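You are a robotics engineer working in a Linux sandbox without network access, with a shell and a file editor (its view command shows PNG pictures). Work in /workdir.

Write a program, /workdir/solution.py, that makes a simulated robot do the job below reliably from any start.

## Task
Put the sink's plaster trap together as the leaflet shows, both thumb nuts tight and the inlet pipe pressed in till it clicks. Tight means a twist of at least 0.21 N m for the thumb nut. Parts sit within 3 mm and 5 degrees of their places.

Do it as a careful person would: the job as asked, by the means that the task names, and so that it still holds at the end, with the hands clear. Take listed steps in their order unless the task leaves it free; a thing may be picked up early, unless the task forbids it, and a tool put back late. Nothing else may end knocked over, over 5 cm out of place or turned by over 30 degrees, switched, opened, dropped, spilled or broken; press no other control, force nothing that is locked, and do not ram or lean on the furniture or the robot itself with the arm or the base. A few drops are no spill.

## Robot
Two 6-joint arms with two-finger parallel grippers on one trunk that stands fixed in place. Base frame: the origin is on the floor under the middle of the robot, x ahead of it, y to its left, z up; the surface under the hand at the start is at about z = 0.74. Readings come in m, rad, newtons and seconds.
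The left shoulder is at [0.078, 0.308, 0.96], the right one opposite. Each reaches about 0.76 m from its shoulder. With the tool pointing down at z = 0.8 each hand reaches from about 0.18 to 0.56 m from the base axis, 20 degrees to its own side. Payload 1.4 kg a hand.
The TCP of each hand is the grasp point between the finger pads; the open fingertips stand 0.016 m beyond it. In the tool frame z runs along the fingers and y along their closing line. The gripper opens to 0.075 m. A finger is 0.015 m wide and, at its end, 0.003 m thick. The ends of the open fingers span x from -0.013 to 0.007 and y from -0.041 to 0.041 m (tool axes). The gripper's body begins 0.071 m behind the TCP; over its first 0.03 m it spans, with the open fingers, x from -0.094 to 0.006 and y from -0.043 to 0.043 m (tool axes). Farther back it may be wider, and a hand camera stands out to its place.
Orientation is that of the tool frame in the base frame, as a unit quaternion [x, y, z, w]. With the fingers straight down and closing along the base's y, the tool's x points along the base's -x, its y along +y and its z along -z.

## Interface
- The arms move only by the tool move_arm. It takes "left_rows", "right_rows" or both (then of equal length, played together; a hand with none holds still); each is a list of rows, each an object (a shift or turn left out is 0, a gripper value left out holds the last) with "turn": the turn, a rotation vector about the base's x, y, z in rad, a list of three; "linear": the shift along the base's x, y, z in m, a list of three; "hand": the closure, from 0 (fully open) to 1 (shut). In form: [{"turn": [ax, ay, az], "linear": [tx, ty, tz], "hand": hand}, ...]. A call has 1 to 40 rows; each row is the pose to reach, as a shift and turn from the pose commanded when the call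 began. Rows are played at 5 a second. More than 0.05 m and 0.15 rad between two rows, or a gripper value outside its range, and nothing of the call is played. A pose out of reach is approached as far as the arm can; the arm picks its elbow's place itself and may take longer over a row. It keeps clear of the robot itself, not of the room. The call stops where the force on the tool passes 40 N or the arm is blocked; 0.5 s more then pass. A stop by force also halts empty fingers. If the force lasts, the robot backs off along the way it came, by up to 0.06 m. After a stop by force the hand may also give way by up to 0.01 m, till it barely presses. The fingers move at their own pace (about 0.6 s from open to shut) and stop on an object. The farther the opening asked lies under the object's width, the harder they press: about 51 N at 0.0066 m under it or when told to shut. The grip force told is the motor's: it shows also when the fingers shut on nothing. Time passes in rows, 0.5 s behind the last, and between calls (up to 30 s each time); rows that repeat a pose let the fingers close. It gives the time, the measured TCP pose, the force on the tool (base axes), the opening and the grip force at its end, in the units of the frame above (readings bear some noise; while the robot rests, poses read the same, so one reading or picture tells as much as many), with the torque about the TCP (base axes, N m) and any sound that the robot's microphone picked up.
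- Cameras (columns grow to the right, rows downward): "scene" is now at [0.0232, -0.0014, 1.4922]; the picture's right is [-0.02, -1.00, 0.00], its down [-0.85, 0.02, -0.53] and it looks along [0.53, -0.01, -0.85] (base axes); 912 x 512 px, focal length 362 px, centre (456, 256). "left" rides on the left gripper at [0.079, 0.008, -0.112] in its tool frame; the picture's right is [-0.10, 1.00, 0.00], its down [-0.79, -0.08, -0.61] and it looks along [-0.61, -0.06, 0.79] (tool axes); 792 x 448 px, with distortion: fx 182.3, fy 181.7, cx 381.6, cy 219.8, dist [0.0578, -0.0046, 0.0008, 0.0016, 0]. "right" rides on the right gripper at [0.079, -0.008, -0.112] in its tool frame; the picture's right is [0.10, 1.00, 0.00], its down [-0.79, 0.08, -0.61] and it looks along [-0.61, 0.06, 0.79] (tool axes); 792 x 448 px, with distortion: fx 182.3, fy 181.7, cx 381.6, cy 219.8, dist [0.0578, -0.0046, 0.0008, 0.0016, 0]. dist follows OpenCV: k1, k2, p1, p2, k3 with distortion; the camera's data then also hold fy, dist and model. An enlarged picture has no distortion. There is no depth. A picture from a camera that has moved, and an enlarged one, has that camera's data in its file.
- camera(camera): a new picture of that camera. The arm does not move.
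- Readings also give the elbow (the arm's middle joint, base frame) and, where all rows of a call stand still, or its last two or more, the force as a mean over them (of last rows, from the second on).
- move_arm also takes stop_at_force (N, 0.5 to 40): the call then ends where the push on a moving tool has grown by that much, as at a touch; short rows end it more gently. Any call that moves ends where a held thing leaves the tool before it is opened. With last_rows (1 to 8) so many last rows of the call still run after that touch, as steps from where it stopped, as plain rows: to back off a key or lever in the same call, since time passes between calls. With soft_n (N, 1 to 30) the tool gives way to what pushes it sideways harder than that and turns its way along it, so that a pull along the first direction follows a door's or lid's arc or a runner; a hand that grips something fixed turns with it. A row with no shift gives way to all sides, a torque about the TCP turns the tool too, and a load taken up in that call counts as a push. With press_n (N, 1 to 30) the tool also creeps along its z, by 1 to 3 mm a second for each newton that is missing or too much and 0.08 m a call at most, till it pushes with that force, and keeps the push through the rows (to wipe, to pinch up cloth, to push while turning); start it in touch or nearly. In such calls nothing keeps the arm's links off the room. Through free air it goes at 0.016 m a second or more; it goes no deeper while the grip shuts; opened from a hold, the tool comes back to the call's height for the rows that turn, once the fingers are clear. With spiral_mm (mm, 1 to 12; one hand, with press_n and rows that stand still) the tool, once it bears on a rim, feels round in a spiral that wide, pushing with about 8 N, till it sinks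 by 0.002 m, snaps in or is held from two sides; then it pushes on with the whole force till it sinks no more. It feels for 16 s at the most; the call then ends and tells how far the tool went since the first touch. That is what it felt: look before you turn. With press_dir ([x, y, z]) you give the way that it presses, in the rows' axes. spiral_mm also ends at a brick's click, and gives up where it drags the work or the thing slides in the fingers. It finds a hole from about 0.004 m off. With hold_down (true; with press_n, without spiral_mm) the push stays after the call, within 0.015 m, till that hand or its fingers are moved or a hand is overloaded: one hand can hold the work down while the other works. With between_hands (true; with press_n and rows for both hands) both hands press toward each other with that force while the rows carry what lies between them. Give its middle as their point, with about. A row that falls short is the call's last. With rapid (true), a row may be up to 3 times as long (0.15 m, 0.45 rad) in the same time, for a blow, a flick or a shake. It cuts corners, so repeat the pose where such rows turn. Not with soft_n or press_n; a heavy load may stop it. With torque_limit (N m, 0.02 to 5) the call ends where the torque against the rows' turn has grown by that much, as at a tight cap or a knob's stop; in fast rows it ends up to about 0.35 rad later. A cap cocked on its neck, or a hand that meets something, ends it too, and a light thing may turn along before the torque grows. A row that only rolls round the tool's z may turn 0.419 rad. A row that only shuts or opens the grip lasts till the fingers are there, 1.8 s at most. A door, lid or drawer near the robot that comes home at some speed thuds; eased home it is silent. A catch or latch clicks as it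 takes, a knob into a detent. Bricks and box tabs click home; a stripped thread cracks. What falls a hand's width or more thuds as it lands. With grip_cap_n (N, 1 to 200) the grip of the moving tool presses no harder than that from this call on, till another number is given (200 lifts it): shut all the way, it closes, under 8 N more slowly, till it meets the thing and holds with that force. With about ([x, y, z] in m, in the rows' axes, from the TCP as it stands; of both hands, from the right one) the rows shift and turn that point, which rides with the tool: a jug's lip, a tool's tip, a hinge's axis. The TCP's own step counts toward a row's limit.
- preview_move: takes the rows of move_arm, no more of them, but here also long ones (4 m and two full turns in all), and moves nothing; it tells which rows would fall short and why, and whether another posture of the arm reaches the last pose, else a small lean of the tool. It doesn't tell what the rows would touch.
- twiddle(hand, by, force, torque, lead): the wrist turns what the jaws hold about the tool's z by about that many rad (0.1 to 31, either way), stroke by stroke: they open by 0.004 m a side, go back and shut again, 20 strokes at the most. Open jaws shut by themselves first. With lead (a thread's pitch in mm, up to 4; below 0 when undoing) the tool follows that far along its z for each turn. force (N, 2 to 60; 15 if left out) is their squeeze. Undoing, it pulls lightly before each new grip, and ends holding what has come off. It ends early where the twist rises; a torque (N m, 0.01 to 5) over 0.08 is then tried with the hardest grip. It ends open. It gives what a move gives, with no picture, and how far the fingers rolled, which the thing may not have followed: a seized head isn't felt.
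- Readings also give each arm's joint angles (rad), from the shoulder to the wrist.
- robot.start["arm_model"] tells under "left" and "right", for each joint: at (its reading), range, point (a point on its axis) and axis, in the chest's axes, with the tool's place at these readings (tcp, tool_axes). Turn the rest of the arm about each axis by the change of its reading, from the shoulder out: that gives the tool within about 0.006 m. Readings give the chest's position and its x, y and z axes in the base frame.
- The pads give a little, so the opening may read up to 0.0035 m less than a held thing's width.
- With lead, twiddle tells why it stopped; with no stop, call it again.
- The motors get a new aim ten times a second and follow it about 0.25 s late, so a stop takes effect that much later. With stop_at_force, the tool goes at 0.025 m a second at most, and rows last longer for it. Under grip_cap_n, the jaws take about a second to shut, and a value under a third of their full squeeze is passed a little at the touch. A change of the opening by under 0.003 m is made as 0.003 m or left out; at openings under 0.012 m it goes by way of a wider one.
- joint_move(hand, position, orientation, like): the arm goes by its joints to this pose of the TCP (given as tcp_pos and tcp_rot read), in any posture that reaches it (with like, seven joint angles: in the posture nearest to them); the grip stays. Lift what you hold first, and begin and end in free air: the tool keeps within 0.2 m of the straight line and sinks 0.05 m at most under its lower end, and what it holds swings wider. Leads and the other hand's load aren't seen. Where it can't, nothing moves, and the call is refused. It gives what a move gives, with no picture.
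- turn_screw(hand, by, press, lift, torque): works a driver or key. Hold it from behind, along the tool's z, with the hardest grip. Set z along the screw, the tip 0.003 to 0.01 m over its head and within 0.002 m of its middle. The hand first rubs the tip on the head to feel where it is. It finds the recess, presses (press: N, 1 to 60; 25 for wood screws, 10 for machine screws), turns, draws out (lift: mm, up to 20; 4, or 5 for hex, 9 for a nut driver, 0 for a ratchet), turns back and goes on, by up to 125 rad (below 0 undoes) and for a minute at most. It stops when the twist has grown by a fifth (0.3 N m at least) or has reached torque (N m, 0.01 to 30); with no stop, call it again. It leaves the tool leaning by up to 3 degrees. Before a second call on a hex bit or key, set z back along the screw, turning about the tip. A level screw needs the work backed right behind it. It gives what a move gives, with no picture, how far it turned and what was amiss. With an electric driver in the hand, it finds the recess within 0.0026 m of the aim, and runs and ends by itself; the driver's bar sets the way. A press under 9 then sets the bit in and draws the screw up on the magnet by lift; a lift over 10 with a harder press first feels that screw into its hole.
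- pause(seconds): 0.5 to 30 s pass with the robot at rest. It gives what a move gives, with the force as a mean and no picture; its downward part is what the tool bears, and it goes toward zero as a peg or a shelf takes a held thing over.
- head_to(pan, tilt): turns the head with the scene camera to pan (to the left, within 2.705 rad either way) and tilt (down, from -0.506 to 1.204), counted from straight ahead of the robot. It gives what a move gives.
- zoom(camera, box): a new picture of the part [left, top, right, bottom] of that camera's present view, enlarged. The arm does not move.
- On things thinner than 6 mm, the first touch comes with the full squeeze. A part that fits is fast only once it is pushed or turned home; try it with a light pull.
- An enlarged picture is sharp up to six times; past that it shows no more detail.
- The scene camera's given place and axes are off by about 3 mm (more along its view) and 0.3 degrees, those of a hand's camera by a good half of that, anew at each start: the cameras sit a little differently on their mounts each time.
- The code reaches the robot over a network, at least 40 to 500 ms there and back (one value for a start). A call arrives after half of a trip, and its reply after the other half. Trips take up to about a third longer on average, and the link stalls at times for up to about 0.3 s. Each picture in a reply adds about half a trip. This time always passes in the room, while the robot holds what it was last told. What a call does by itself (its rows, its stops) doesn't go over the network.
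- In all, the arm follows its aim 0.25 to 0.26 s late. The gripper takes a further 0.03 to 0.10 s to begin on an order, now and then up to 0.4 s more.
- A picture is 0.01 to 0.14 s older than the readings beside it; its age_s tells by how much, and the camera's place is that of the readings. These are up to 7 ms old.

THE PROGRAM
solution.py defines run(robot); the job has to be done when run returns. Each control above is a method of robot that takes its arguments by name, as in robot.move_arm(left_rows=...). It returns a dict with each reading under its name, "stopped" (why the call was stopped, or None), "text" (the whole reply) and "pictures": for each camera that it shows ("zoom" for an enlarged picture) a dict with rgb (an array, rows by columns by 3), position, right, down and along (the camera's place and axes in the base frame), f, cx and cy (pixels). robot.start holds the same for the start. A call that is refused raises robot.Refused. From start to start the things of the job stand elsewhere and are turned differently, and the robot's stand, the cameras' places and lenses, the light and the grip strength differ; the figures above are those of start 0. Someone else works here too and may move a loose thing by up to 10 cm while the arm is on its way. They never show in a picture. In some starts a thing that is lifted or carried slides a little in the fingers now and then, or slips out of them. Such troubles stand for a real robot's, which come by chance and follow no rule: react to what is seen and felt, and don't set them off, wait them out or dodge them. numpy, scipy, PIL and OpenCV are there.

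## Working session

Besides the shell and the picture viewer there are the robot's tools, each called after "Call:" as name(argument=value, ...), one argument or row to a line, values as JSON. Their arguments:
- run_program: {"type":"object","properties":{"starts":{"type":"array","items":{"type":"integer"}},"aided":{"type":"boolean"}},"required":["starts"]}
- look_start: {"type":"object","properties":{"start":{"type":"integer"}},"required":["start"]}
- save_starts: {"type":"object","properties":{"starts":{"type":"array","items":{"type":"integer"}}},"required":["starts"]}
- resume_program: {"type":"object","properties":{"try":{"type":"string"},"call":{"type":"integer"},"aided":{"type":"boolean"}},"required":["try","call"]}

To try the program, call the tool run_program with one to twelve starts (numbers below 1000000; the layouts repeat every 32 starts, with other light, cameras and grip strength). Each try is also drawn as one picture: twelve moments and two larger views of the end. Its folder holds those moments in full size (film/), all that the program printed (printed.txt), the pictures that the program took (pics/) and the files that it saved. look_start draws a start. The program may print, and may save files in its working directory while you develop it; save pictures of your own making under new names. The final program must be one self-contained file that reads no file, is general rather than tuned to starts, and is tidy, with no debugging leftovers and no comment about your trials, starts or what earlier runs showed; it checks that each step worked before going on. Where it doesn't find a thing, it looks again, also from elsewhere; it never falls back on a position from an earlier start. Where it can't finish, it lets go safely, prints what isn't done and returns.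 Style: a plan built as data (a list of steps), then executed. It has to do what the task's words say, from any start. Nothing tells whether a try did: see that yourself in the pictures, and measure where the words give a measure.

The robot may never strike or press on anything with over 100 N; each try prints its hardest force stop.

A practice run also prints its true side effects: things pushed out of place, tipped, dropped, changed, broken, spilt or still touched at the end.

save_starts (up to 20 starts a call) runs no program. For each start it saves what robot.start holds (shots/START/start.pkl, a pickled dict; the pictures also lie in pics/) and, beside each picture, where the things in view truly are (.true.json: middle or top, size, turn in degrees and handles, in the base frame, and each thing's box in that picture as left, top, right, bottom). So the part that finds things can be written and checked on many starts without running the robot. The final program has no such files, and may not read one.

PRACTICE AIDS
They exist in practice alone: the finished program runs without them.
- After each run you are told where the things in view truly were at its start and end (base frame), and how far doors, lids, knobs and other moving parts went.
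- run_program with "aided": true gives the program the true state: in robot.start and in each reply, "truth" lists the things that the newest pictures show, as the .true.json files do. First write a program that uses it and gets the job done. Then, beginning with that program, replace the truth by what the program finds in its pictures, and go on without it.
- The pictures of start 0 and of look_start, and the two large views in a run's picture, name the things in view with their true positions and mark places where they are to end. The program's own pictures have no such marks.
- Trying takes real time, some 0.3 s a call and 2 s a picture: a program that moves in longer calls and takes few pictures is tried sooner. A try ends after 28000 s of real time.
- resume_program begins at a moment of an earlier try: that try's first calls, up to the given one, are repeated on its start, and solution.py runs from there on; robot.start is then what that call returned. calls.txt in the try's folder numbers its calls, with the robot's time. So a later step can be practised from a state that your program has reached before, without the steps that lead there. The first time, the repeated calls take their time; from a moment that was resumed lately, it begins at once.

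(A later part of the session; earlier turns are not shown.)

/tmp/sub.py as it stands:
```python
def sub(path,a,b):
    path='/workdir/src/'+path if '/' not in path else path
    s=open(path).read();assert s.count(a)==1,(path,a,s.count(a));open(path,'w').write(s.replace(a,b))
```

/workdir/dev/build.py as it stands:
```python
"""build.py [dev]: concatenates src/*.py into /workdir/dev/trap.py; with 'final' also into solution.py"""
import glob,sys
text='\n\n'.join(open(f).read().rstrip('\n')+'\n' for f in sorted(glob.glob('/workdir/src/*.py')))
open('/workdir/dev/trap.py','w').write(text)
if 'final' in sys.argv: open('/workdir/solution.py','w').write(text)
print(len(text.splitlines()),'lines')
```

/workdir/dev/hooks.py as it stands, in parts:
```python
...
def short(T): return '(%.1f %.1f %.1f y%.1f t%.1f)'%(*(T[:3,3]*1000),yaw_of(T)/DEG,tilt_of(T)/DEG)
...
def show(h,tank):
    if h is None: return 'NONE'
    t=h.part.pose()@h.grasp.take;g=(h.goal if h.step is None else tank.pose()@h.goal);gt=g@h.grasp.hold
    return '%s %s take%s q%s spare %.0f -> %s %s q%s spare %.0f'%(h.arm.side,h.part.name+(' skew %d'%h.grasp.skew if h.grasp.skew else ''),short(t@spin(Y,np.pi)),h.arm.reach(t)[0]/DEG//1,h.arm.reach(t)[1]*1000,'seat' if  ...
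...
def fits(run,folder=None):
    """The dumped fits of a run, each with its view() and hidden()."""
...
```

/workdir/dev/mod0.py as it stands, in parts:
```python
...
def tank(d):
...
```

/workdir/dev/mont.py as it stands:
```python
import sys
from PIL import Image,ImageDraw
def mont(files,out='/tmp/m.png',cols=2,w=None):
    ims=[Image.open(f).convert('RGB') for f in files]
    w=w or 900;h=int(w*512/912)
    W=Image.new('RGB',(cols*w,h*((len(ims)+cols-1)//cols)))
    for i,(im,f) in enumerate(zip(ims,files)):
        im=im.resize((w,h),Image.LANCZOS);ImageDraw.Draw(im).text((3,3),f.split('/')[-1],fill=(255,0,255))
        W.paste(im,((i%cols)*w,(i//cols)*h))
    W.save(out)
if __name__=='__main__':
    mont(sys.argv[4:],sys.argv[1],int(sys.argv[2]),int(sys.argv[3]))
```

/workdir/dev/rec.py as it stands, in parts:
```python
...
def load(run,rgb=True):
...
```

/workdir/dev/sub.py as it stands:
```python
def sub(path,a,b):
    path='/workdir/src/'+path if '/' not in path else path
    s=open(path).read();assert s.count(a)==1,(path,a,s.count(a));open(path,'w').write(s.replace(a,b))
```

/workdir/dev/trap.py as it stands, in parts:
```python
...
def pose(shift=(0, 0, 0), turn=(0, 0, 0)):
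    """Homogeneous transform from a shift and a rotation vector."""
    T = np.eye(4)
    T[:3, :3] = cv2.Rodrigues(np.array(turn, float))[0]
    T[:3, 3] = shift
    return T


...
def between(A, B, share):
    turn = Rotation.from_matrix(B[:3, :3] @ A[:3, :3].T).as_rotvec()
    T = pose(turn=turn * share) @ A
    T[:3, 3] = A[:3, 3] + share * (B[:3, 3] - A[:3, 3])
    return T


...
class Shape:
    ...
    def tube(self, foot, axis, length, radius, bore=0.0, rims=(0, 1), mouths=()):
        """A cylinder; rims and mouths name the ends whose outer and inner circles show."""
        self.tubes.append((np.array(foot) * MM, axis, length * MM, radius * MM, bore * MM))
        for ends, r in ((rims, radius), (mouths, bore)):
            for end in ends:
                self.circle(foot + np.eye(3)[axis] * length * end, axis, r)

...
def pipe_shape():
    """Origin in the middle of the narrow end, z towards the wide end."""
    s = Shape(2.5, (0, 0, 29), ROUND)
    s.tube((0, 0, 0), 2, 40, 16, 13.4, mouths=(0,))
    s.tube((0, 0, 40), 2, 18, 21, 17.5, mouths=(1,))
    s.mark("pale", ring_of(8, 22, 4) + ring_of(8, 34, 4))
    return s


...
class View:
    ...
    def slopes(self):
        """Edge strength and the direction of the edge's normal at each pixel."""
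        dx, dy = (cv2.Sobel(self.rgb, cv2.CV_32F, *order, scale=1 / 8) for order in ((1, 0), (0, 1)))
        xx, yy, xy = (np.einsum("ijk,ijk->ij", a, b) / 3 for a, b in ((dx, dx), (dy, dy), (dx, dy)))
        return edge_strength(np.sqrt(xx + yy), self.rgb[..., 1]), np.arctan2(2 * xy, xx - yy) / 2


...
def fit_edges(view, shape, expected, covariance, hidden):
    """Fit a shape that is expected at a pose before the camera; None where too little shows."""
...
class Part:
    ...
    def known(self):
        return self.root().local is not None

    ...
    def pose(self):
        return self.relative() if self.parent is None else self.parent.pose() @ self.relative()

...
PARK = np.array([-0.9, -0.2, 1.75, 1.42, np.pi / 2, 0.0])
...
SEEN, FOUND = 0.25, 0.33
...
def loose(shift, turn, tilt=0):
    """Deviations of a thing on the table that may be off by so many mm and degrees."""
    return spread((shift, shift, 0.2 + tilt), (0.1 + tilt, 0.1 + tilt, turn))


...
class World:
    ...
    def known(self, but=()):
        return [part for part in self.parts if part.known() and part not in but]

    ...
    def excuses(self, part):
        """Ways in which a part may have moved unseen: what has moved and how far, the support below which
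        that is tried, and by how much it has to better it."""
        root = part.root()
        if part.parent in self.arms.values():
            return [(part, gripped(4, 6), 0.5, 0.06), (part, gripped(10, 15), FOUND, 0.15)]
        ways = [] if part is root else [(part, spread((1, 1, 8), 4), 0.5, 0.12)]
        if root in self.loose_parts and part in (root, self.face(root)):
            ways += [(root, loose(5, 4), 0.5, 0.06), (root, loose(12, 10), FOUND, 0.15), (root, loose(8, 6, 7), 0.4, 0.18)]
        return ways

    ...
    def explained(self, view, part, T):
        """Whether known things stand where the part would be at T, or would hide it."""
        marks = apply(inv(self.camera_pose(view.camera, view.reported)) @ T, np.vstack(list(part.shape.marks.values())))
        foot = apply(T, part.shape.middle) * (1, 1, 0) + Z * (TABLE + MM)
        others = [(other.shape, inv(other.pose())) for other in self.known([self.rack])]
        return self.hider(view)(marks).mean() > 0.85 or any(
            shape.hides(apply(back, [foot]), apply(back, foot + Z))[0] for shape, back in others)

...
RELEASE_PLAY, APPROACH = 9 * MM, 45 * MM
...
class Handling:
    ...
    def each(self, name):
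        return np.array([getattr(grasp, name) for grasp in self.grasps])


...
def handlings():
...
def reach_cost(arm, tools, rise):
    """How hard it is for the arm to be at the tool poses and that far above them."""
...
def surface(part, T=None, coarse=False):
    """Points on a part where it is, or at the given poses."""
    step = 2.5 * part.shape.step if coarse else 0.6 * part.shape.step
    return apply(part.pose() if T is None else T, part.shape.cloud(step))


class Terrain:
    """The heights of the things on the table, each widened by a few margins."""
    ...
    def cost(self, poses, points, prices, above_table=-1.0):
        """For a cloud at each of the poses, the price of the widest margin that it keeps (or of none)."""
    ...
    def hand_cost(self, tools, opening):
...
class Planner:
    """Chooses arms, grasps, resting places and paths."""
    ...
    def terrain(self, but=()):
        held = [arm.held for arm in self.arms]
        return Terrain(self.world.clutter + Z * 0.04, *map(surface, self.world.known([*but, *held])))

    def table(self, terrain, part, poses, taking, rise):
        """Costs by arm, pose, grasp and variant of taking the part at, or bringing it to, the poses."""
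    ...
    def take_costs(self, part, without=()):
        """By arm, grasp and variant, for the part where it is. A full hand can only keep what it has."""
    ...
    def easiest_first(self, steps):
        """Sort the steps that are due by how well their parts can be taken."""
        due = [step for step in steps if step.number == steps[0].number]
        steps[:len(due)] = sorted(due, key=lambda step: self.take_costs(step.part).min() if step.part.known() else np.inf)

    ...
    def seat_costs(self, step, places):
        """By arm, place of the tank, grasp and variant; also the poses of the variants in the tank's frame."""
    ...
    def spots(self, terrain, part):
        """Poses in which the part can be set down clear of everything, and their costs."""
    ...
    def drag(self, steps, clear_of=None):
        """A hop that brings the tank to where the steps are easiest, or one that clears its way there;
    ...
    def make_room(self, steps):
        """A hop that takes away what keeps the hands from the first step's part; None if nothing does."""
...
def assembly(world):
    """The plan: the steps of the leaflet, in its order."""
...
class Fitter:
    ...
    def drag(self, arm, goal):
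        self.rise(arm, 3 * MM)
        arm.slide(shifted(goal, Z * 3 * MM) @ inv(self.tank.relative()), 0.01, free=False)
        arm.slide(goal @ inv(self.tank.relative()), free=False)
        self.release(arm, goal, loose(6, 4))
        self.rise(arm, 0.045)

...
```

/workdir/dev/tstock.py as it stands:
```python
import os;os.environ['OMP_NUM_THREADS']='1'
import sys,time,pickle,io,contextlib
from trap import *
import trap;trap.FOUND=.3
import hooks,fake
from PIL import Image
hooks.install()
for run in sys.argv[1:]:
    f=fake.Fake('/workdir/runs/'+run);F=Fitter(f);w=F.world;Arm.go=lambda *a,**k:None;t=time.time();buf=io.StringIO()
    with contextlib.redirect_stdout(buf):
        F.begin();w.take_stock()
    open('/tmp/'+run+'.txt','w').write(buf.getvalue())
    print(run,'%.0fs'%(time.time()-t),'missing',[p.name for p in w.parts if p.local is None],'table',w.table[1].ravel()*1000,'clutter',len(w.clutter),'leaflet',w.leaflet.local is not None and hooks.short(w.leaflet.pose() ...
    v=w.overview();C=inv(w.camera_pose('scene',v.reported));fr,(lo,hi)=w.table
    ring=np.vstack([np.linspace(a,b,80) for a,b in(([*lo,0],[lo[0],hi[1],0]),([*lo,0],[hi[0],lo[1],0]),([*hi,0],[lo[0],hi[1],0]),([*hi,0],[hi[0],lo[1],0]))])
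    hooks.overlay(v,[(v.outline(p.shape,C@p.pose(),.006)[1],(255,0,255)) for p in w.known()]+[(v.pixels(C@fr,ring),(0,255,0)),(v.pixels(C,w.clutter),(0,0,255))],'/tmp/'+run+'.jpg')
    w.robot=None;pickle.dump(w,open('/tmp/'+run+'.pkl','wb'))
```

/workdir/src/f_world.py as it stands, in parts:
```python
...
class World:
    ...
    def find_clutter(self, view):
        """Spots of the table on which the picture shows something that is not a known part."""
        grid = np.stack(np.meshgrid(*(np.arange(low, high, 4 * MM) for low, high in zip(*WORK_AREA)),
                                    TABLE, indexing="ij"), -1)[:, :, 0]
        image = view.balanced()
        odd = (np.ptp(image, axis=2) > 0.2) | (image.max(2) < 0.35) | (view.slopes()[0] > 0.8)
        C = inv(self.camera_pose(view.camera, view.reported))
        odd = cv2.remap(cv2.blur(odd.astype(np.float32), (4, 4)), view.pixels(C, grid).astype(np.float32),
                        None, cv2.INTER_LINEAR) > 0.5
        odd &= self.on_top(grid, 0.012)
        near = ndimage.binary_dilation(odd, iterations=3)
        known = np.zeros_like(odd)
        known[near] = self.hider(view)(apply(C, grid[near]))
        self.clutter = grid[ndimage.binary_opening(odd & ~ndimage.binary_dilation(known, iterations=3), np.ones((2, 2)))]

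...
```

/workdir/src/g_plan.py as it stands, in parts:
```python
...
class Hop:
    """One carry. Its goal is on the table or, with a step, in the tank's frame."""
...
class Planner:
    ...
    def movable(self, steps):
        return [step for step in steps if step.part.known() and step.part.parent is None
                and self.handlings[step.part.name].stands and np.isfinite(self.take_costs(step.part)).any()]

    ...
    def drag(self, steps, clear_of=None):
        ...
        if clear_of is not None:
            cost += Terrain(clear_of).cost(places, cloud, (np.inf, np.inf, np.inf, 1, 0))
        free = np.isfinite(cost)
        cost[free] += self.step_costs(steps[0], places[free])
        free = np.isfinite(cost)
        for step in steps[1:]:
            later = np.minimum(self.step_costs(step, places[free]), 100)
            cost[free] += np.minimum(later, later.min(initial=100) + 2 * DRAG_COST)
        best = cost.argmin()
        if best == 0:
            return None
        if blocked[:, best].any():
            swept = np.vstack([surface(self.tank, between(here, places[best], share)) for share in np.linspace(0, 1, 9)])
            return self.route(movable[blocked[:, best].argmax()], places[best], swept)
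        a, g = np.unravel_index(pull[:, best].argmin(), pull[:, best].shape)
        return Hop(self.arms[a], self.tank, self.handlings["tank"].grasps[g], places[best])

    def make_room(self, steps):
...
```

View /tmp/m.png

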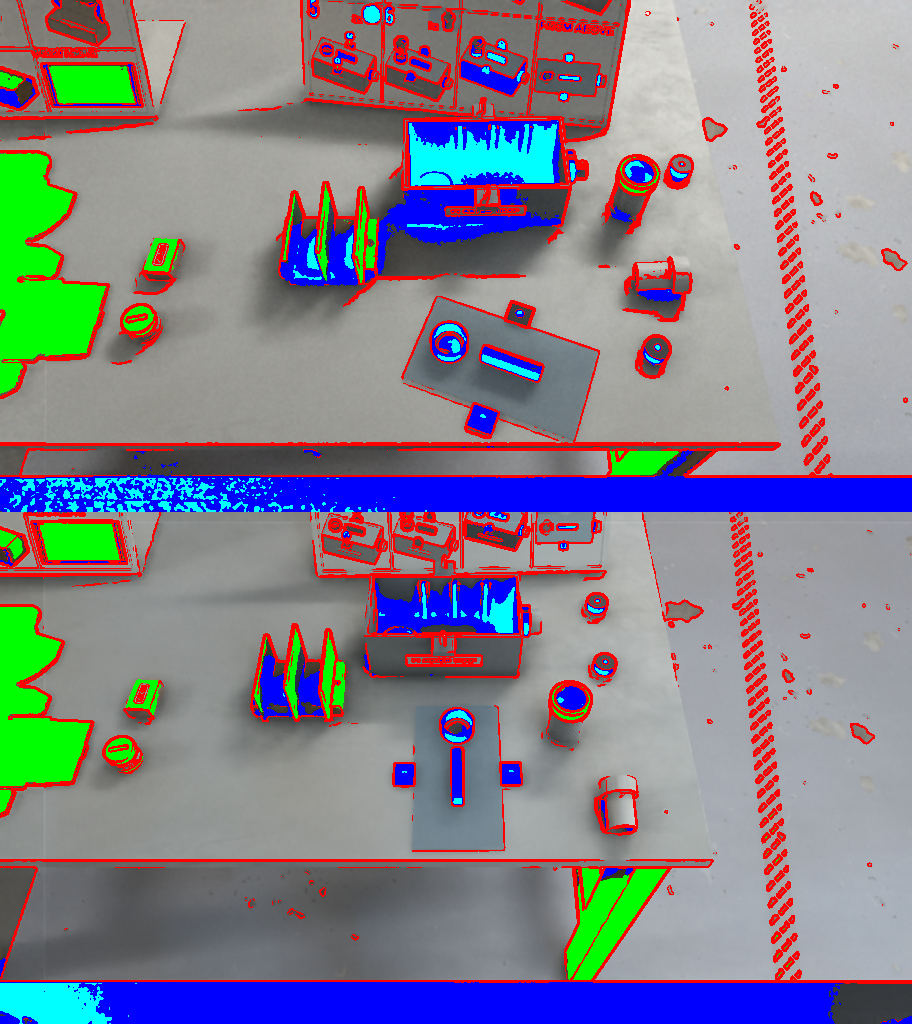

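```bash
cd /workdir/dev; python3 - <<'EOF'
from sub import sub
sub('f_world.py','(image.max(2) < 0.35) | (view.slopes()[0] > 0.8)','(image.max(2) < 0.2) | (view.slopes()[0] > 0.93)')
EOF
python3 build.py; (python3 tstock.py 032_start5 009_start1 009_start2 009_start3 009_start5 > /tmp/a.txt 2>&1 &  python3 tstock.py 009_start7 009_start8 009_start11 009_start13 032_start6 > /tmp/b.txt 2>&1; wait); sleep 5; cat /tmp/a.txt /tmp/b.txt; timeout 500 python3 tplan.py -v 1 2 3 5 7 8 11 13
```

```text
2072 lines
032_start5 20s missing [] table [-333.8 -879.7  504.8 -224. ] clutter 368 leaflet (664.8 2.2 739.7 y-97.0 t28.9)
009_start1 13s missing [] table [-334.3 -871.5  536.8 -269.5] clutter 397 leaflet (688.5 37.5 739.7 y-100.4 t28.9)
009_start2 16s missing [] table [ 206.9 -247.1  884.3  221. ] clutter 0 leaflet (547.7 -187.5 740.3 y176.5 t29.1)
009_start3 17s missing [] table [-336.4 -880.7  498.1 -331.5] clutter 513 leaflet (760.6 -119.0 739.7 y-88.1 t28.9)
009_start5 17s missing [] table [-332.4 -761.   506.  -224.3] clutter 381 leaflet (664.8 1.9 739.7 y-96.9 t28.8)
009_start7 16s missing [] table [-284.  -861.1  551.1 -328.4] clutter 188 leaflet (762.8 -7.4 739.7 y-88.9 t28.9)
009_start8 14s missing [] table [-229.5 -873.6  596.8 -328.4] clutter 39 leaflet (764.3 120.9 739.9 y-97.3 t29.0)
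009_start11 13s missing [] table [-884.5 -226.8 -214.5  266. ] clutter 0 leaflet (518.6 -218.6 740.4 y-178.8 t29.2)
009_start13 19s missing [] table [-388.4 -880.4  445.5 -272.1] clutter 912 leaflet (717.6 -146.8 739.8 y-85.2 t28.9)
032_start6 12s missing [] table [ 209.3 -264.2  867.8  219.5] clutter 0 leaflet (577.1 -214.3 740.6 y179.4 t29.3)
== 1 (11 hops, 3s) L:lid(0 s35)>335,210,y-90(0 s95) R:tank(20 s68)>380,-60,y-118(20 s44) L:green(20 s120)>seat(20 s59) L:blue(20 s107)>seat(20 s95) L:yellow(20 s95)>seat(20 s81) R:basket(10 s50)>seat(10 s69) L:lid(0 s87)>seat(0 s52) R:first(0 s42)>seat(0 s96) R:second(0 s60)>seat(0 s48) R:pipe(27 s10)>335,-245,up(60 s42) R:pipe(20 s43)>seat(20 s90)
== 2 (12 hops, 3s) L:lid(15 s70)>535,140,y150(15 s48) R:tank(30 s43)>380,30,y121(30 s79) L:yellow(61 skew18 s30)>seat+45(59 s33) L:blue(67 skew27 s27)>seat+30(63 s55) L:green(59 skew33 s-26)>seat+45(59 s12) L:basket(30 s22)>seat(30 s125) L:lid(15 s48)>seat(15 s112) L:second(0 s121)>seat(0 s67) L:first(0 s13)>seat(0 s30) L:pipe(7 s10)>260,-41,ly(7 s30) R:pipe(53 s30)>260,-210,up(30 s44) R:pipe(20 s30)>seat(20 s87)
== 3 (10 hops, 2s) R:lid(15 s99)>410,70,y-90(15 s43) R:tank(30 s45)>455,-120,y-147(30 s85) L:green(30 s103)>seat(30 s49) L:blue(40 s130)>seat+15(40 s70) L:yellow(30 s78)>seat+15(30 s40) R:basket(20 s152)>seat(20 s74) R:lid(0 s18)>seat(0 s74) R:first(0 s159)>seat(0 s49) R:second(0 s44)>seat(0 s34) NONE pipe(572.0 97.4 756.0 y90.1 t83.0)
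== 5 (11 hops, 4s) L:lid(0 s52)>310,175,y-120(0 s55) L:tank(30 s63)>355,-60,y-149(30 s65) L:green(20 s135)>seat(20 s59) L:blue(20 s140)>seat(20 s99) L:yellow(10 s97)>seat(10 s65) R:basket(10 s67)>seat(10 s84) L:lid(0 s55)>seat(0 s56) R:first(0 s54)>seat(0 s82) R:second(0 s36)>seat(0 s98) R:pipe(43 s159)>285,-280,up(40 s45) R:pipe(10 s37)>seat(10 s62)
== 7 (15 hops, 3s) L:lid(0 s37)>410,280,y-120(0 s169) L:tank(40 s62)>455,30,y-105(40 s61) L:green(20 s78)>seat(20 s71) L:blue(20 s67)>seat(20 s98) L:yellow(20 s58)>seat(20 s87) R:basket(40 s174)>seat(40 s71) L:lid(0 s155)>seat(0 s54) R:first(25 s61)>360,175,up(25 s40) L:first(0 s127)>seat(0 s58) L:tank(20 s92)>455,-60,y-165(20 s80) R:second(44 s33)>360,-245,up(44 s59) R:second(0 s87)>seat(0 s32) R:pipe(15 s132)>435,-181,ly(30 s87) R:pipe(43 s155)>385,-245,up(40 s113) R:pipe(20 s79)>seat(20 s30)
== 8 (8 hops, 0s) NONE green weir(552.5 294.1 746.0 y89.8 t0.0) L:blue(40 s161)>seat+15(40 s36) NONE yellow weir(557.3 216.5 746.0 y89.5 t0.2) NONE basket(485.4 -100.7 740.0 y-0.5 t0.1) NONE lid(431.2 59.0 740.1 y-86.6 t0.0) NONE first nut(536.3 -167.3 740.0 y0.0 t0.0) NONE second nut(692.4 -151.2 740.0 y-0.0 t0.0) NONE pipe(584.6 -128.1 755.9 y-49.1 t83.0)
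== 11 (10 hops, 3s) R:tank(10 s70)>380,-90,y-160(10 s146) L:yellow(46 skew27 s19)>seat+45(40 s119) L:blue(57 skew42 s11)>seat+45(59 s150) L:green(65 skew45 s4)>seat+45(66 s67) R:basket(10 s54)>seat(10 s81) L:lid(45 s29)>seat(45 s25) R:second(0 s17)>seat(0 s101) R:first(0 s53)>seat(0 s72) L:pipe(45 s163)>285,35,up(40 s76) R:pipe(10 s46)>seat(10 s60)
== 13 (11 hops, 3s) L:lid(0 s28)>335,175,y90(0 s95) R:tank(10 s41)>380,-60,y-119(10 s69) L:green(20 s106)>seat(20 s59) L:blue(20 s87)>seat(20 s95) L:yellow(20 s68)>seat(20 s81) R:basket(10 s141)>seat(10 s69) L:lid(0 s95)>seat(0 s48) R:first(0 s96)>seat(0 s96) R:second(0 s43)>seat(0 s48) R:pipe(43 s104)>310,-315,up(40 s50) R:pipe(20 s38)>seat(20 s89)
```

```bash
cd /workdir/dev; python3 mont.py /tmp/m.jpg 2 800 /tmp/009_start3.jpg /tmp/009_start8.jpg; grep -n "pipe" /tmp/009_start3.txt | cut -c1-150 | head -30
```

```text
23:. #17 scene pipe: sup 0.37 shown 1.00 d [-1.6 -0.5  0.2] r 1.3
24:. #17 scene pipe: sup 0.37 shown 1.00 d [-1.7 -0.4  0.3] r 1.3
25:. #17 scene pipe: sup 0.38 shown 1.00 d [-3.3  0.3  2.2] r 1.3
26:. #18 scene pipe: sup 0.24 shown 0.52 d [-1.6 -1.7 -0.1] r 3.3
27:. #18 scene pipe: sup 0.22 shown 0.52 d [-1.6 -1.8  0. ] r 3.3
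28:. #18 scene pipe: sup 0.13 shown 0.64 d [-5.2 -1.9  0.7] r 4.3
29:. #18 scene pipe: sup 0.15 shown 0.66 d [-12.8  -3.1   9.2] r 5.8
30:. #19 scene pipe: sup 0.09 shown 0.24 d [-6.9  6.3 -0.3] r 3.5
31:. #19 scene pipe: sup 0.17 shown 0.25 d [-9.   2.7 -0.1] r 3.1
32:. #19 scene pipe: sup 0.15 shown 0.24 d [-9.4  2.5 -0.1] r 2.5
33:. #19 scene pipe: sup 0.16 shown 0.26 d [-2.7  2.5 -2. ] r 8.5
34:. #20 scene pipe: sup 0.14 shown 0.56 d [-1.1  0.5 -0.2] r 10.5
35:. #20 scene pipe: sup 0.21 shown 0.58 d [-2.3 -2.7  0.2] r 1.1
36:. #20 scene pipe: sup 0.42 shown 0.42 d [-38.7  -5.9  -0.6] r 5.4
37:. #21 scene pipe: sup 0.13 shown 1.00 d [-0.9  3.4  0.9] r 0.7
38:. #21 scene pipe: sup 0.14 shown 1.00 d [-7.9  7.2  0.7] r 2.3
39:. #21 scene pipe: sup 0.11 shown 1.00 d [-8.1  9.7  1.1] r 0.9
40:. #21 scene pipe: sup 0.33 shown 1.00 d [ 0.7 -0.8  6.6] r 6.7
41:. #22 scene pipe: sup 0.11 shown 0.52 d [ 2.8 -6.5  0.1] r 1.2
42:. #22 scene pipe: sup 0.10 shown 0.55 d [ 4.2 -6.7  0.2] r 4.3
43:. #22 scene pipe: sup 0.15 shown 0.50 d [  5. -16.   0.] r 6.1
44:. #22 scene pipe: sup 0.07 shown 0.57 d [ 6.3  0.1 -2.5] r 7.4
45:. #23 scene pipe: sup 0.14 shown 1.00 d [ 1.6 -4.3 -0.3] r 13.1
46:. #23 scene pipe: sup 0.19 shown 1.00 d [-0.7 -3.2  1.3] r 14.2
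47:. #23 scene pipe: sup 0.19 shown 1.00 d [-1.  -3.4  1.5] r 14.4
48:. #23 scene pipe: sup 0.26 shown 1.00 d [ 17.3   5.2 -14.8] r 11.5
49:. #24 scene pipe: sup 0.13 shown 1.00 d [ 1.4 -5.7  0.4] r 3.1
50:. #24 scene pipe: sup 0.13 shown 1.00 d [ 4.6 -8.7  0.5] r 3.4
51:. #24 scene pipe: sup 0.13 shown 1.00 d [ 3.3 -7.5  0.1] r 3.1
52:. #24 scene pipe: sup 0.42 shown 1.00 d [-17.  -17.6  -2.5] r 7.6
```

View /tmp/m.jpg

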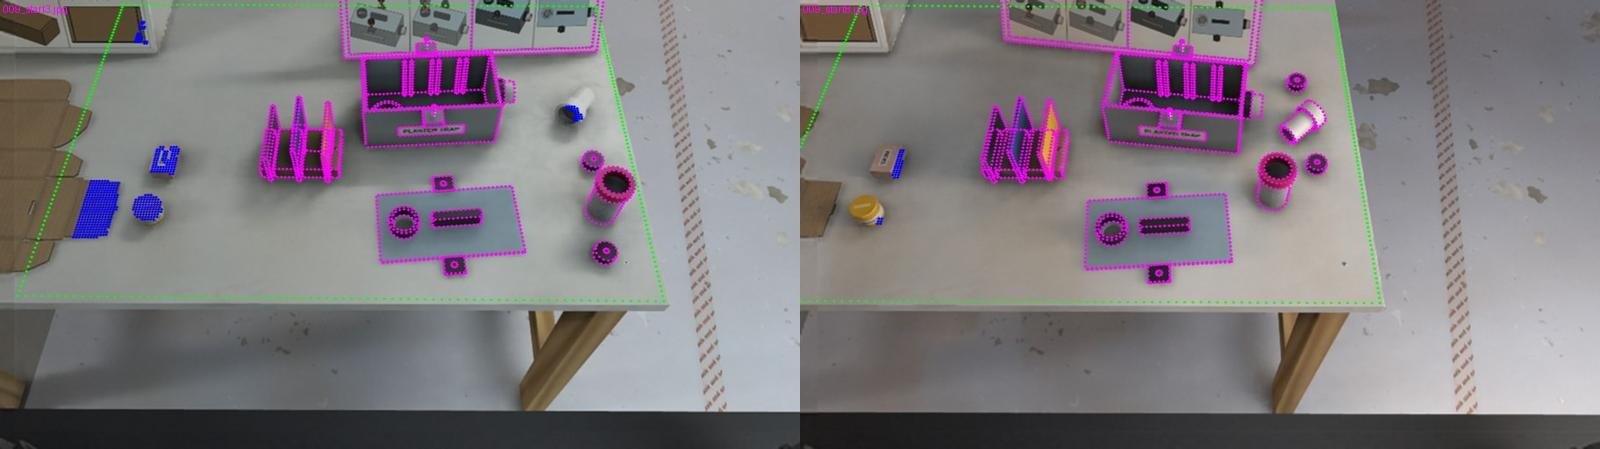

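```bash
cd /workdir/dev; python3 - <<'EOF'
import os;os.environ['OMP_NUM_THREADS']='1'
from trap import *
import pickle,hooks
w=pickle.load(open('/tmp/009_start8.pkl','rb'));P=Planner(w)
for a in w.arms.values(): a.read_joints=PARK.copy()
print([ (p.name,hooks.short(p.pose())) for p in w.known()])
print(P.take_costs(w.tank).min((1,2)),P.take_costs(w.lid).min((1,2)))
h=P.handlings['tank']
for a in w.arms.values():
    tools=w.tank.pose()@h.each('take')
    print(a.side,reach_cost(a,tools,APPROACH).round(1), a.belief[a.side+' base']*1000)
print(P.terrain().hand_cost(tools,.051))
print(w.clutter[:,:2].min(0),w.clutter[:,:2].max(0))
EOF
cd /workdir; grep -h "scene pipe\|scene first nut\|scene basket" runs/032_start*/log.txt | awk '{for(i=1;i<=NF;i++) if($i=="sup") print $4,$5,$(i+1)}' | sed 's/ sup / /' | awk '{k=$1; v=$NF; b=int(v*20)/20; c[k" "b]++} END{for(x in c) print x,c[x]}' | sort | tr '\n' ';'
```

```text
[('tank', '(623.4 35.4 740.0 y-96.4 t0.1)'), ('lid', '(431.2 59.0 740.1 y-86.6 t0.0)'), ('blue weir', '(552.6 254.6 746.0 y89.8 t0.2)'), ('yellow weir', '(557.3 216.5 746.0 y89.5 t0.2)'), ('green weir', '(552.5 294.1 746.0 y89.8 t0.0)'), ('basket', '(485.4 -100.7 740.0 y-0.5 t0.1)'), ('first nut', '(536.3 -167.3 740.0 y0.0 t0.0)'), ('second nut', '(692.4 -151.2 740.0 y-0.0 t0.0)'), ('pipe', '(584.6 -128.1 755.9 y-49.1 t83.0)'), ('rack', '(553.2 254.8 740.0 y89.9 t0.1)'), ('leaflet', '(764.3 120.9 739.9 y-97.3 t29.0)')]
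[2.  2.7] [0.4 1.9]
left [inf inf inf inf inf inf inf inf 0.2 0.2 0.2 inf inf inf inf inf inf inf inf inf inf inf inf inf inf inf inf inf inf inf inf inf inf inf inf inf inf inf inf inf inf inf
 inf inf] [0. 0. 0. 0. 0. 0.]
right [inf inf inf inf inf inf inf inf inf 1.3 0.2 inf inf inf inf inf inf inf inf inf inf inf inf inf inf inf inf inf inf inf inf inf inf inf inf inf inf inf inf inf inf inf
 inf inf] [0. 0. 0. 0. 0. 0.]
[inf inf inf inf inf inf 1.5 1.5 1.5 1.5 1.5 1.5 1.5 1.5 1.5 0.3 1.5 1.5 1.5 1.5 inf inf inf inf inf 4.  0.9 0.3 0.3 1.5 1.5 inf inf inf inf inf inf inf inf 1.5 4.  inf
 inf inf]
[0.4 0.4] [0.6 0.4]
basket: 0 3;basket: 0.05 2;basket: 0.15 1;basket: 0.4 1;basket: 0.45 2;basket: 0.5 16;basket: 0.55 9;basket: 0.6 14;basket: 0.65 36;basket: 0.7 35;basket: 0.75 18;first 0.6 9;first 0.65 29;first 0.7 17;first 0.75 130;first 0.8 2;pipe: 0.05 2;pipe: 0.1 6;pipe: 0.2 1;pipe: 0.3 41;pipe: 0.35 3;pipe: 0.4 4;pipe: 0.45 29;pipe: 0.5 21;pipe: 0.55 52;pipe: 0.6 57;pipe: 0.65 16;pipe: 0.7 9;
```

```bash
cd /workdir; for d in runs/032_start*; do echo -n "$d: "; grep -h "scene pipe" $d/log.txt | awk '{for(i=1;i<=NF;i++) if($i=="sup") printf "%s ",$(i+1)}' | cut -c1-100; echo; done; cd dev; python3 - <<'EOF'
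import os;os.environ['OMP_NUM_THREADS']='1'
from trap import *
import pickle,hooks,traceback
w=pickle.load(open('/tmp/009_start8.pkl','rb'));P=Planner(w)
for a in w.arms.values(): a.read_joints=PARK.copy()
steps=assembly(w);P.easiest_first(steps)
print([s.part.name for s in steps], P.make_room(steps))
try: h=P.drag(steps);print(hooks.show(h,w.tank))
except Trouble: traceback.print_exc()
EOF
```

```text
runs/032_start0: 0.62 0.54 0.53 0.54 0.55 0.55 0.54 0.55 0.56 0.57 0.54 0.55 0.55 0.54 0.54 0.53 0.54 0.53 

runs/032_start10: 0.57 0.55 0.56 0.58 0.58 0.56 0.55 0.55 0.55 0.57 0.56 0.55 0.57 0.56 0.55 0.56 0.55 0.56 

runs/032_start11: 0.58 0.54 0.13 0.11 0.71 0.70 0.70 0.70 0.71 0.70 0.71 0.70 0.71 0.69 

runs/032_start13: 0.49 0.50 0.50 0.49 0.49 0.46 0.46 0.44 0.44 0.45 0.45 0.46 0.46 0.45 0.45 0.46 0.46 0.46 0.47 0.45 

runs/032_start2: 0.57 0.53 0.58 0.61 0.60 0.59 0.60 0.61 0.61 0.61 0.62 0.62 0.62 0.62 

runs/032_start3: 0.39 0.07 0.13 0.13 0.11 0.05 0.21 0.12 0.40 0.40 0.39 0.39 0.32 0.33 0.33 0.33 0.33 0.33 0.31 0.31 

runs/032_start4: 0.64 0.56 0.56 0.56 0.57 0.56 0.57 0.57 0.56 0.56 0.58 0.57 0.57 0.56 0.57 

runs/032_start5: 0.64 0.67 0.67 0.68 0.68 0.66 0.68 0.67 0.68 0.67 0.68 0.67 0.68 0.68 

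runs/032_start6: 0.56 0.55 0.54 0.57 0.56 0.54 0.54 0.54 0.56 0.54 0.56 0.54 0.56 0.53 0.56 

runs/032_start7: 0.64 0.63 0.62 0.63 0.62 0.63 0.62 0.62 0.63 0.63 0.63 0.63 0.63 0.63 0.63 0.64 

runs/032_start8: 0.69 0.65 0.64 0.64 0.64 0.63 0.64 0.63 0.62 0.63 0.62 0.64 0.64 0.64 0.64 0.64 

runs/032_start9: 0.59 0.62 0.60 0.61 0.61 0.63 0.62 0.62 0.62 0.62 0.62 0.61 0.61 0.61 0.61 

['green weir', 'blue weir', 'yellow weir', 'basket', 'lid', 'first nut', 'second nut', 'pipe'] NoneTraceback (most recent call last):
  File "<stdin>", line 8, in <module>
  File "/workdir/dev/trap.py", line 1622, in drag
    return self.route(movable[blocked[:, best].argmax()], places[best], swept)
           ~~~~~~~~~~^^^^^^^^^^^^^^^^^^^^^^^^^^^^^^^^^^^^^^^^^^^^^^^^^^^^^^^^^
  File "/workdir/dev/trap.py", line 1572, in route
    raise Trouble(f"there is no way to bring the {part.name} to its place")
trap.Trouble: there is no way to bring the lid to its place
```

```bash
cd /workdir/dev; python3 - <<'EOF'
import os;os.environ['OMP_NUM_THREADS']='1'
from trap import *
import pickle,hooks,traceback
w=pickle.load(open('/tmp/009_start8.pkl','rb'));P=Planner(w)
for a in w.arms.values(): a.read_joints=PARK.copy()
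steps=assembly(w);P.easiest_first(steps)
def route(step,place=None,swept=None):
    print(step.part.name,hooks.short(place));part=step.part
    t=P.terrain([part]);s,c=P.spots(t,part);e=Terrain(swept).cost(s,surface(part,np.eye(4),True),(np.inf,np.inf,np.inf,3,0))
    give=P.table(t,part,s,False,.05).min((0,2,3))
    print(len(s),np.isfinite(e).sum(),np.isfinite(give).sum())
    for T,a,b,g in zip(s,c,e,give):
        if np.isfinite(b): print(hooks.short(T),a,b,g.round(1))
    print('seat',P.seat_costs(step,place[None])[0].min((1,2,3)))
P.route=route
P.drag(steps)
EOF
ls /workdir/runs/032_start3/ov | head -40 | tr '\n' ' '; grep -n "scene pipe" /workdir/runs/032_start3/log.txt | sed -n '1p;13p'
```

```text
lid (405.0 120.0 740.0 y-96.4 t0.0)
94 0 94
seat [0.1 0.2]
fits.pkl o0006.jpg o0007.jpg o0008.jpg o0009.jpg o0011.jpg o0012.jpg o0013.jpg o0014.jpg o0015.jpg o0016.jpg o0017.jpg o0018.jpg o0019.jpg o0020.jpg o0021.jpg o0022.jpg o0023.jpg o0024.jpg o0025.jpg o0026.jpg o0028.jpg o0030.jpg o0033.jpg o0035.jpg o0038.jpg o0040.jpg o0044.jpg o0046.jpg o0051.jpg o0053.jpg o0055.jpg o0064.jpg o0066.jpg o0068.jpg o0072.jpg o0074.jpg o0076.jpg o0077.jpg o0082.jpg 14:. #18 scene pipe: sup 0.39 shown 1.00 d [-1.3 -0.7 -0.4] r 1.3
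116:  . #64 scene pipe: sup 0.32 shown 1.00 d [ 0.1  0.2 -0.3] r 0.3
```

```bash
cd /workdir/dev; python3 - <<'EOF'
from sub import sub
sub('g_plan.py','''        best = cost.argmin()
        if best == 0:
            return None
        if blocked[:, best].any():
            swept = np.vstack([surface(self.tank, between(here, places[best], share)) for share in np.linspace(0, 1, 9)])
            return self.route(movable[blocked[:, best].argmax()], places[best], swept)
        a, g = np.unravel_index(pull[:, best].argmin(), pull[:, best].shape)
        return Hop(self.arms[a], self.tank, self.handlings["tank"].grasps[g], places[best])
''','''        while best := cost.argmin():
            if not blocked[:, best].any():
                a, g = np.unravel_index(pull[:, best].argmin(), pull[:, best].shape)
                return Hop(self.arms[a], self.tank, self.handlings["tank"].grasps[g], places[best])
            swept = np.vstack([surface(self.tank, between(here, places[best], share)) for share in np.linspace(0, 1, 9)])
            with suppress(Trouble):
                return self.route(movable[blocked[:, best].argmax()], places[best], swept)
            cost[blocked.any(0) & (np.linalg.norm((places - places[best])[:, :3, 3], axis=1) < 0.045)] = np.inf
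        return None
''')
EOF
python3 build.py; python3 tplan.py -v 8; python3 mont.py /tmp/m.jpg 2 800 ../runs/032_start3/ov/o0018.jpg ../runs/032_start3/ov/o0064.jpg
```

```text
2073 lines
== 8 (15 hops, 3s) L:lid(0 s64)>410,315,y90(0 s165) L:tank(30 s49)>430,90,y-96(30 s44) L:green(10 s38)>seat(10 s80) L:blue(20 s75)>seat(20 s127) L:yellow(20 s68)>seat(20 s120) L:basket(40 s59)>seat(40 s138) L:lid(0 s165)>seat(0 s72) L:tank(20 s66)>405,240,y-96(20 s46) R:first(0 s39)>360,-0,up(0 s70) L:first(0 s68)>seat(0 s119) R:second(44 s29)>360,-0,up(44 s63) L:second(0 s68)>seat(0 s64) R:pipe(23 s33)>360,-169,ly(23 s103) L:pipe(45 s99)>385,70,up(40 s50) L:pipe(0 s89)>seat(0 s146)
```

View /tmp/m.jpg

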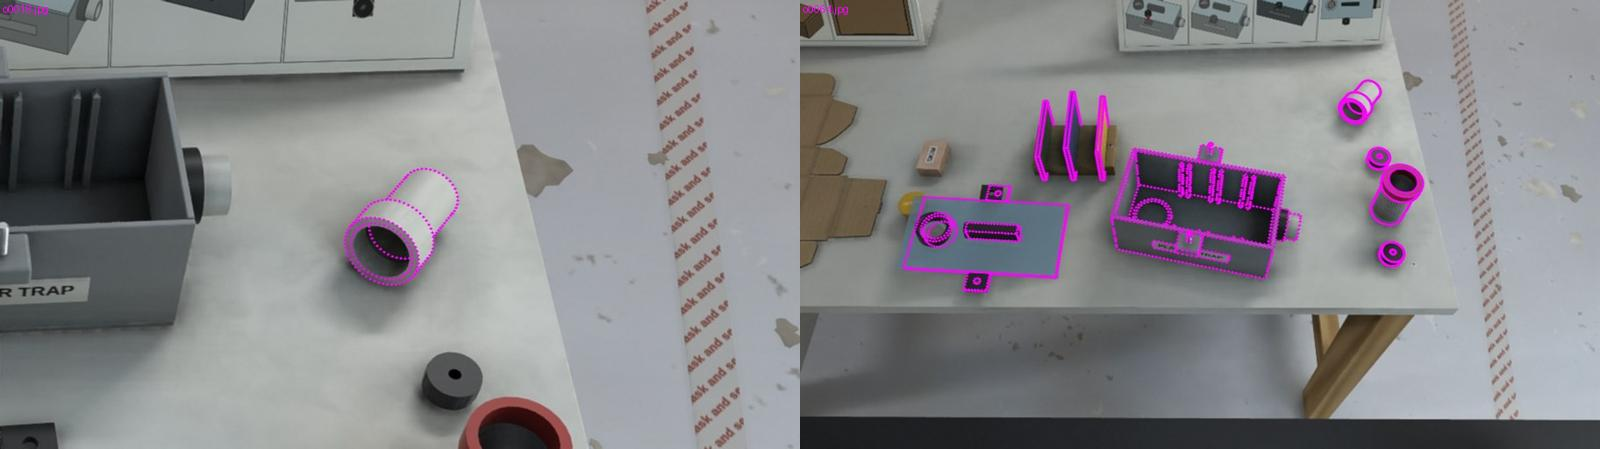

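```bash
cd /workdir/dev; python3 - <<'EOF'
from sub import sub
sub('b_shapes.py','s.tube((0, 0, 0), 2, 40, 16, 13.4, mouths=(0,))','s.tube((0, 0, 0), 2, 40, 16, 13.4, rims=(0,), mouths=(0,))')
sub('f_world.py','(root, loose(12, 10), FOUND, 0.15), (root, loose(8, 6, 7), 0.4, 0.18)]','(root, loose(12, 10), FOUND, 0.21), (root, loose(8, 6, 7), 0.4, 0.21)]')
sub('f_world.py','for other in self.known([self.rack])]','for other in self.known([self.rack] * (part in self.weirs))]')
EOF
python3 build.py; python3 tstock.py 009_start3 032_start3; grep "scene pipe" /tmp/009_start3.txt | head -5; python3 tplan.py -v 3
python3 - <<'EOF'
import os;os.environ['OMP_NUM_THREADS']='1'
from trap import *
import hooks
for run in('032_start3','032_start13','032_start0','032_start5'):
    out=[]
    for d in [d for d in hooks.fits(run) if d['part']=='pipe' and d['support']>.3][::4]:
        f=fit_edges(d['view'](),d['shape'],d['pred'],d['cov'],d['hidden']);out.append('%.2f>%.2f'%(d['support'],f.support))
    print(run,*out)
EOF
```

```text
2073 lines
009_start3 19s missing [] table [-336.5 -880.7  498.1 -331.4] clutter 483 leaflet (760.6 -119.0 739.7 y-88.1 t28.9)
032_start3 20s missing [] table [-339.3 -863.3  495.9 -331.1] clutter 499 leaflet (760.9 -120.9 739.7 y-87.7 t28.9)
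. #17 scene pipe: sup 0.38 shown 1.00 d [-1.5 -0.5  0.1] r 1.3
. #17 scene pipe: sup 0.38 shown 1.00 d [-1.5 -0.5  0.2] r 1.3
. #17 scene pipe: sup 0.38 shown 1.00 d [-2.7  0.   1.5] r 1.3
. #18 scene pipe: sup 0.09 shown 0.26 d [-6.9  6.3 -0.3] r 3.5
. #18 scene pipe: sup 0.17 shown 0.27 d [-9.   2.7 -0.1] r 3.1
== 3 (12 hops, 4s) R:lid(15 s99)>410,70,y-90(15 s43) R:tank(30 s45)>455,-120,y-147(30 s85) L:green(30 s103)>seat(30 s49) L:blue(40 s130)>seat+15(40 s70) L:yellow(30 s78)>seat+15(30 s40) R:basket(20 s152)>seat(20 s74) R:lid(0 s18)>seat(0 s74) R:first(0 s159)>seat(0 s49) R:second(0 s44)>seat(0 s34) R:pipe(20 s27)>424,-255,ly(20 s144) R:pipe(45 s68)>385,-280,up(40 s116) R:pipe(20 s75)>seat(20 s54)
032_start3 0.39>0.41 0.39>0.43 0.33>0.36 0.31>0.34 0.31>0.34 0.32>0.35 0.32>0.35 0.31>0.35 0.31>0.34 0.31>0.34 0.31>0.34 0.33>0.36
032_start13 0.49>0.53 0.49>0.52 0.44>0.47 0.46>0.49 0.46>0.49 0.45>0.48 0.45>0.48 0.45>0.48 0.45>0.47
032_start0 0.62>0.65 0.55>0.54 0.56>0.54 0.55>0.54 0.54>0.53
032_start5 0.64>0.69 0.68>0.72 0.68>0.72 0.68>0.72
```

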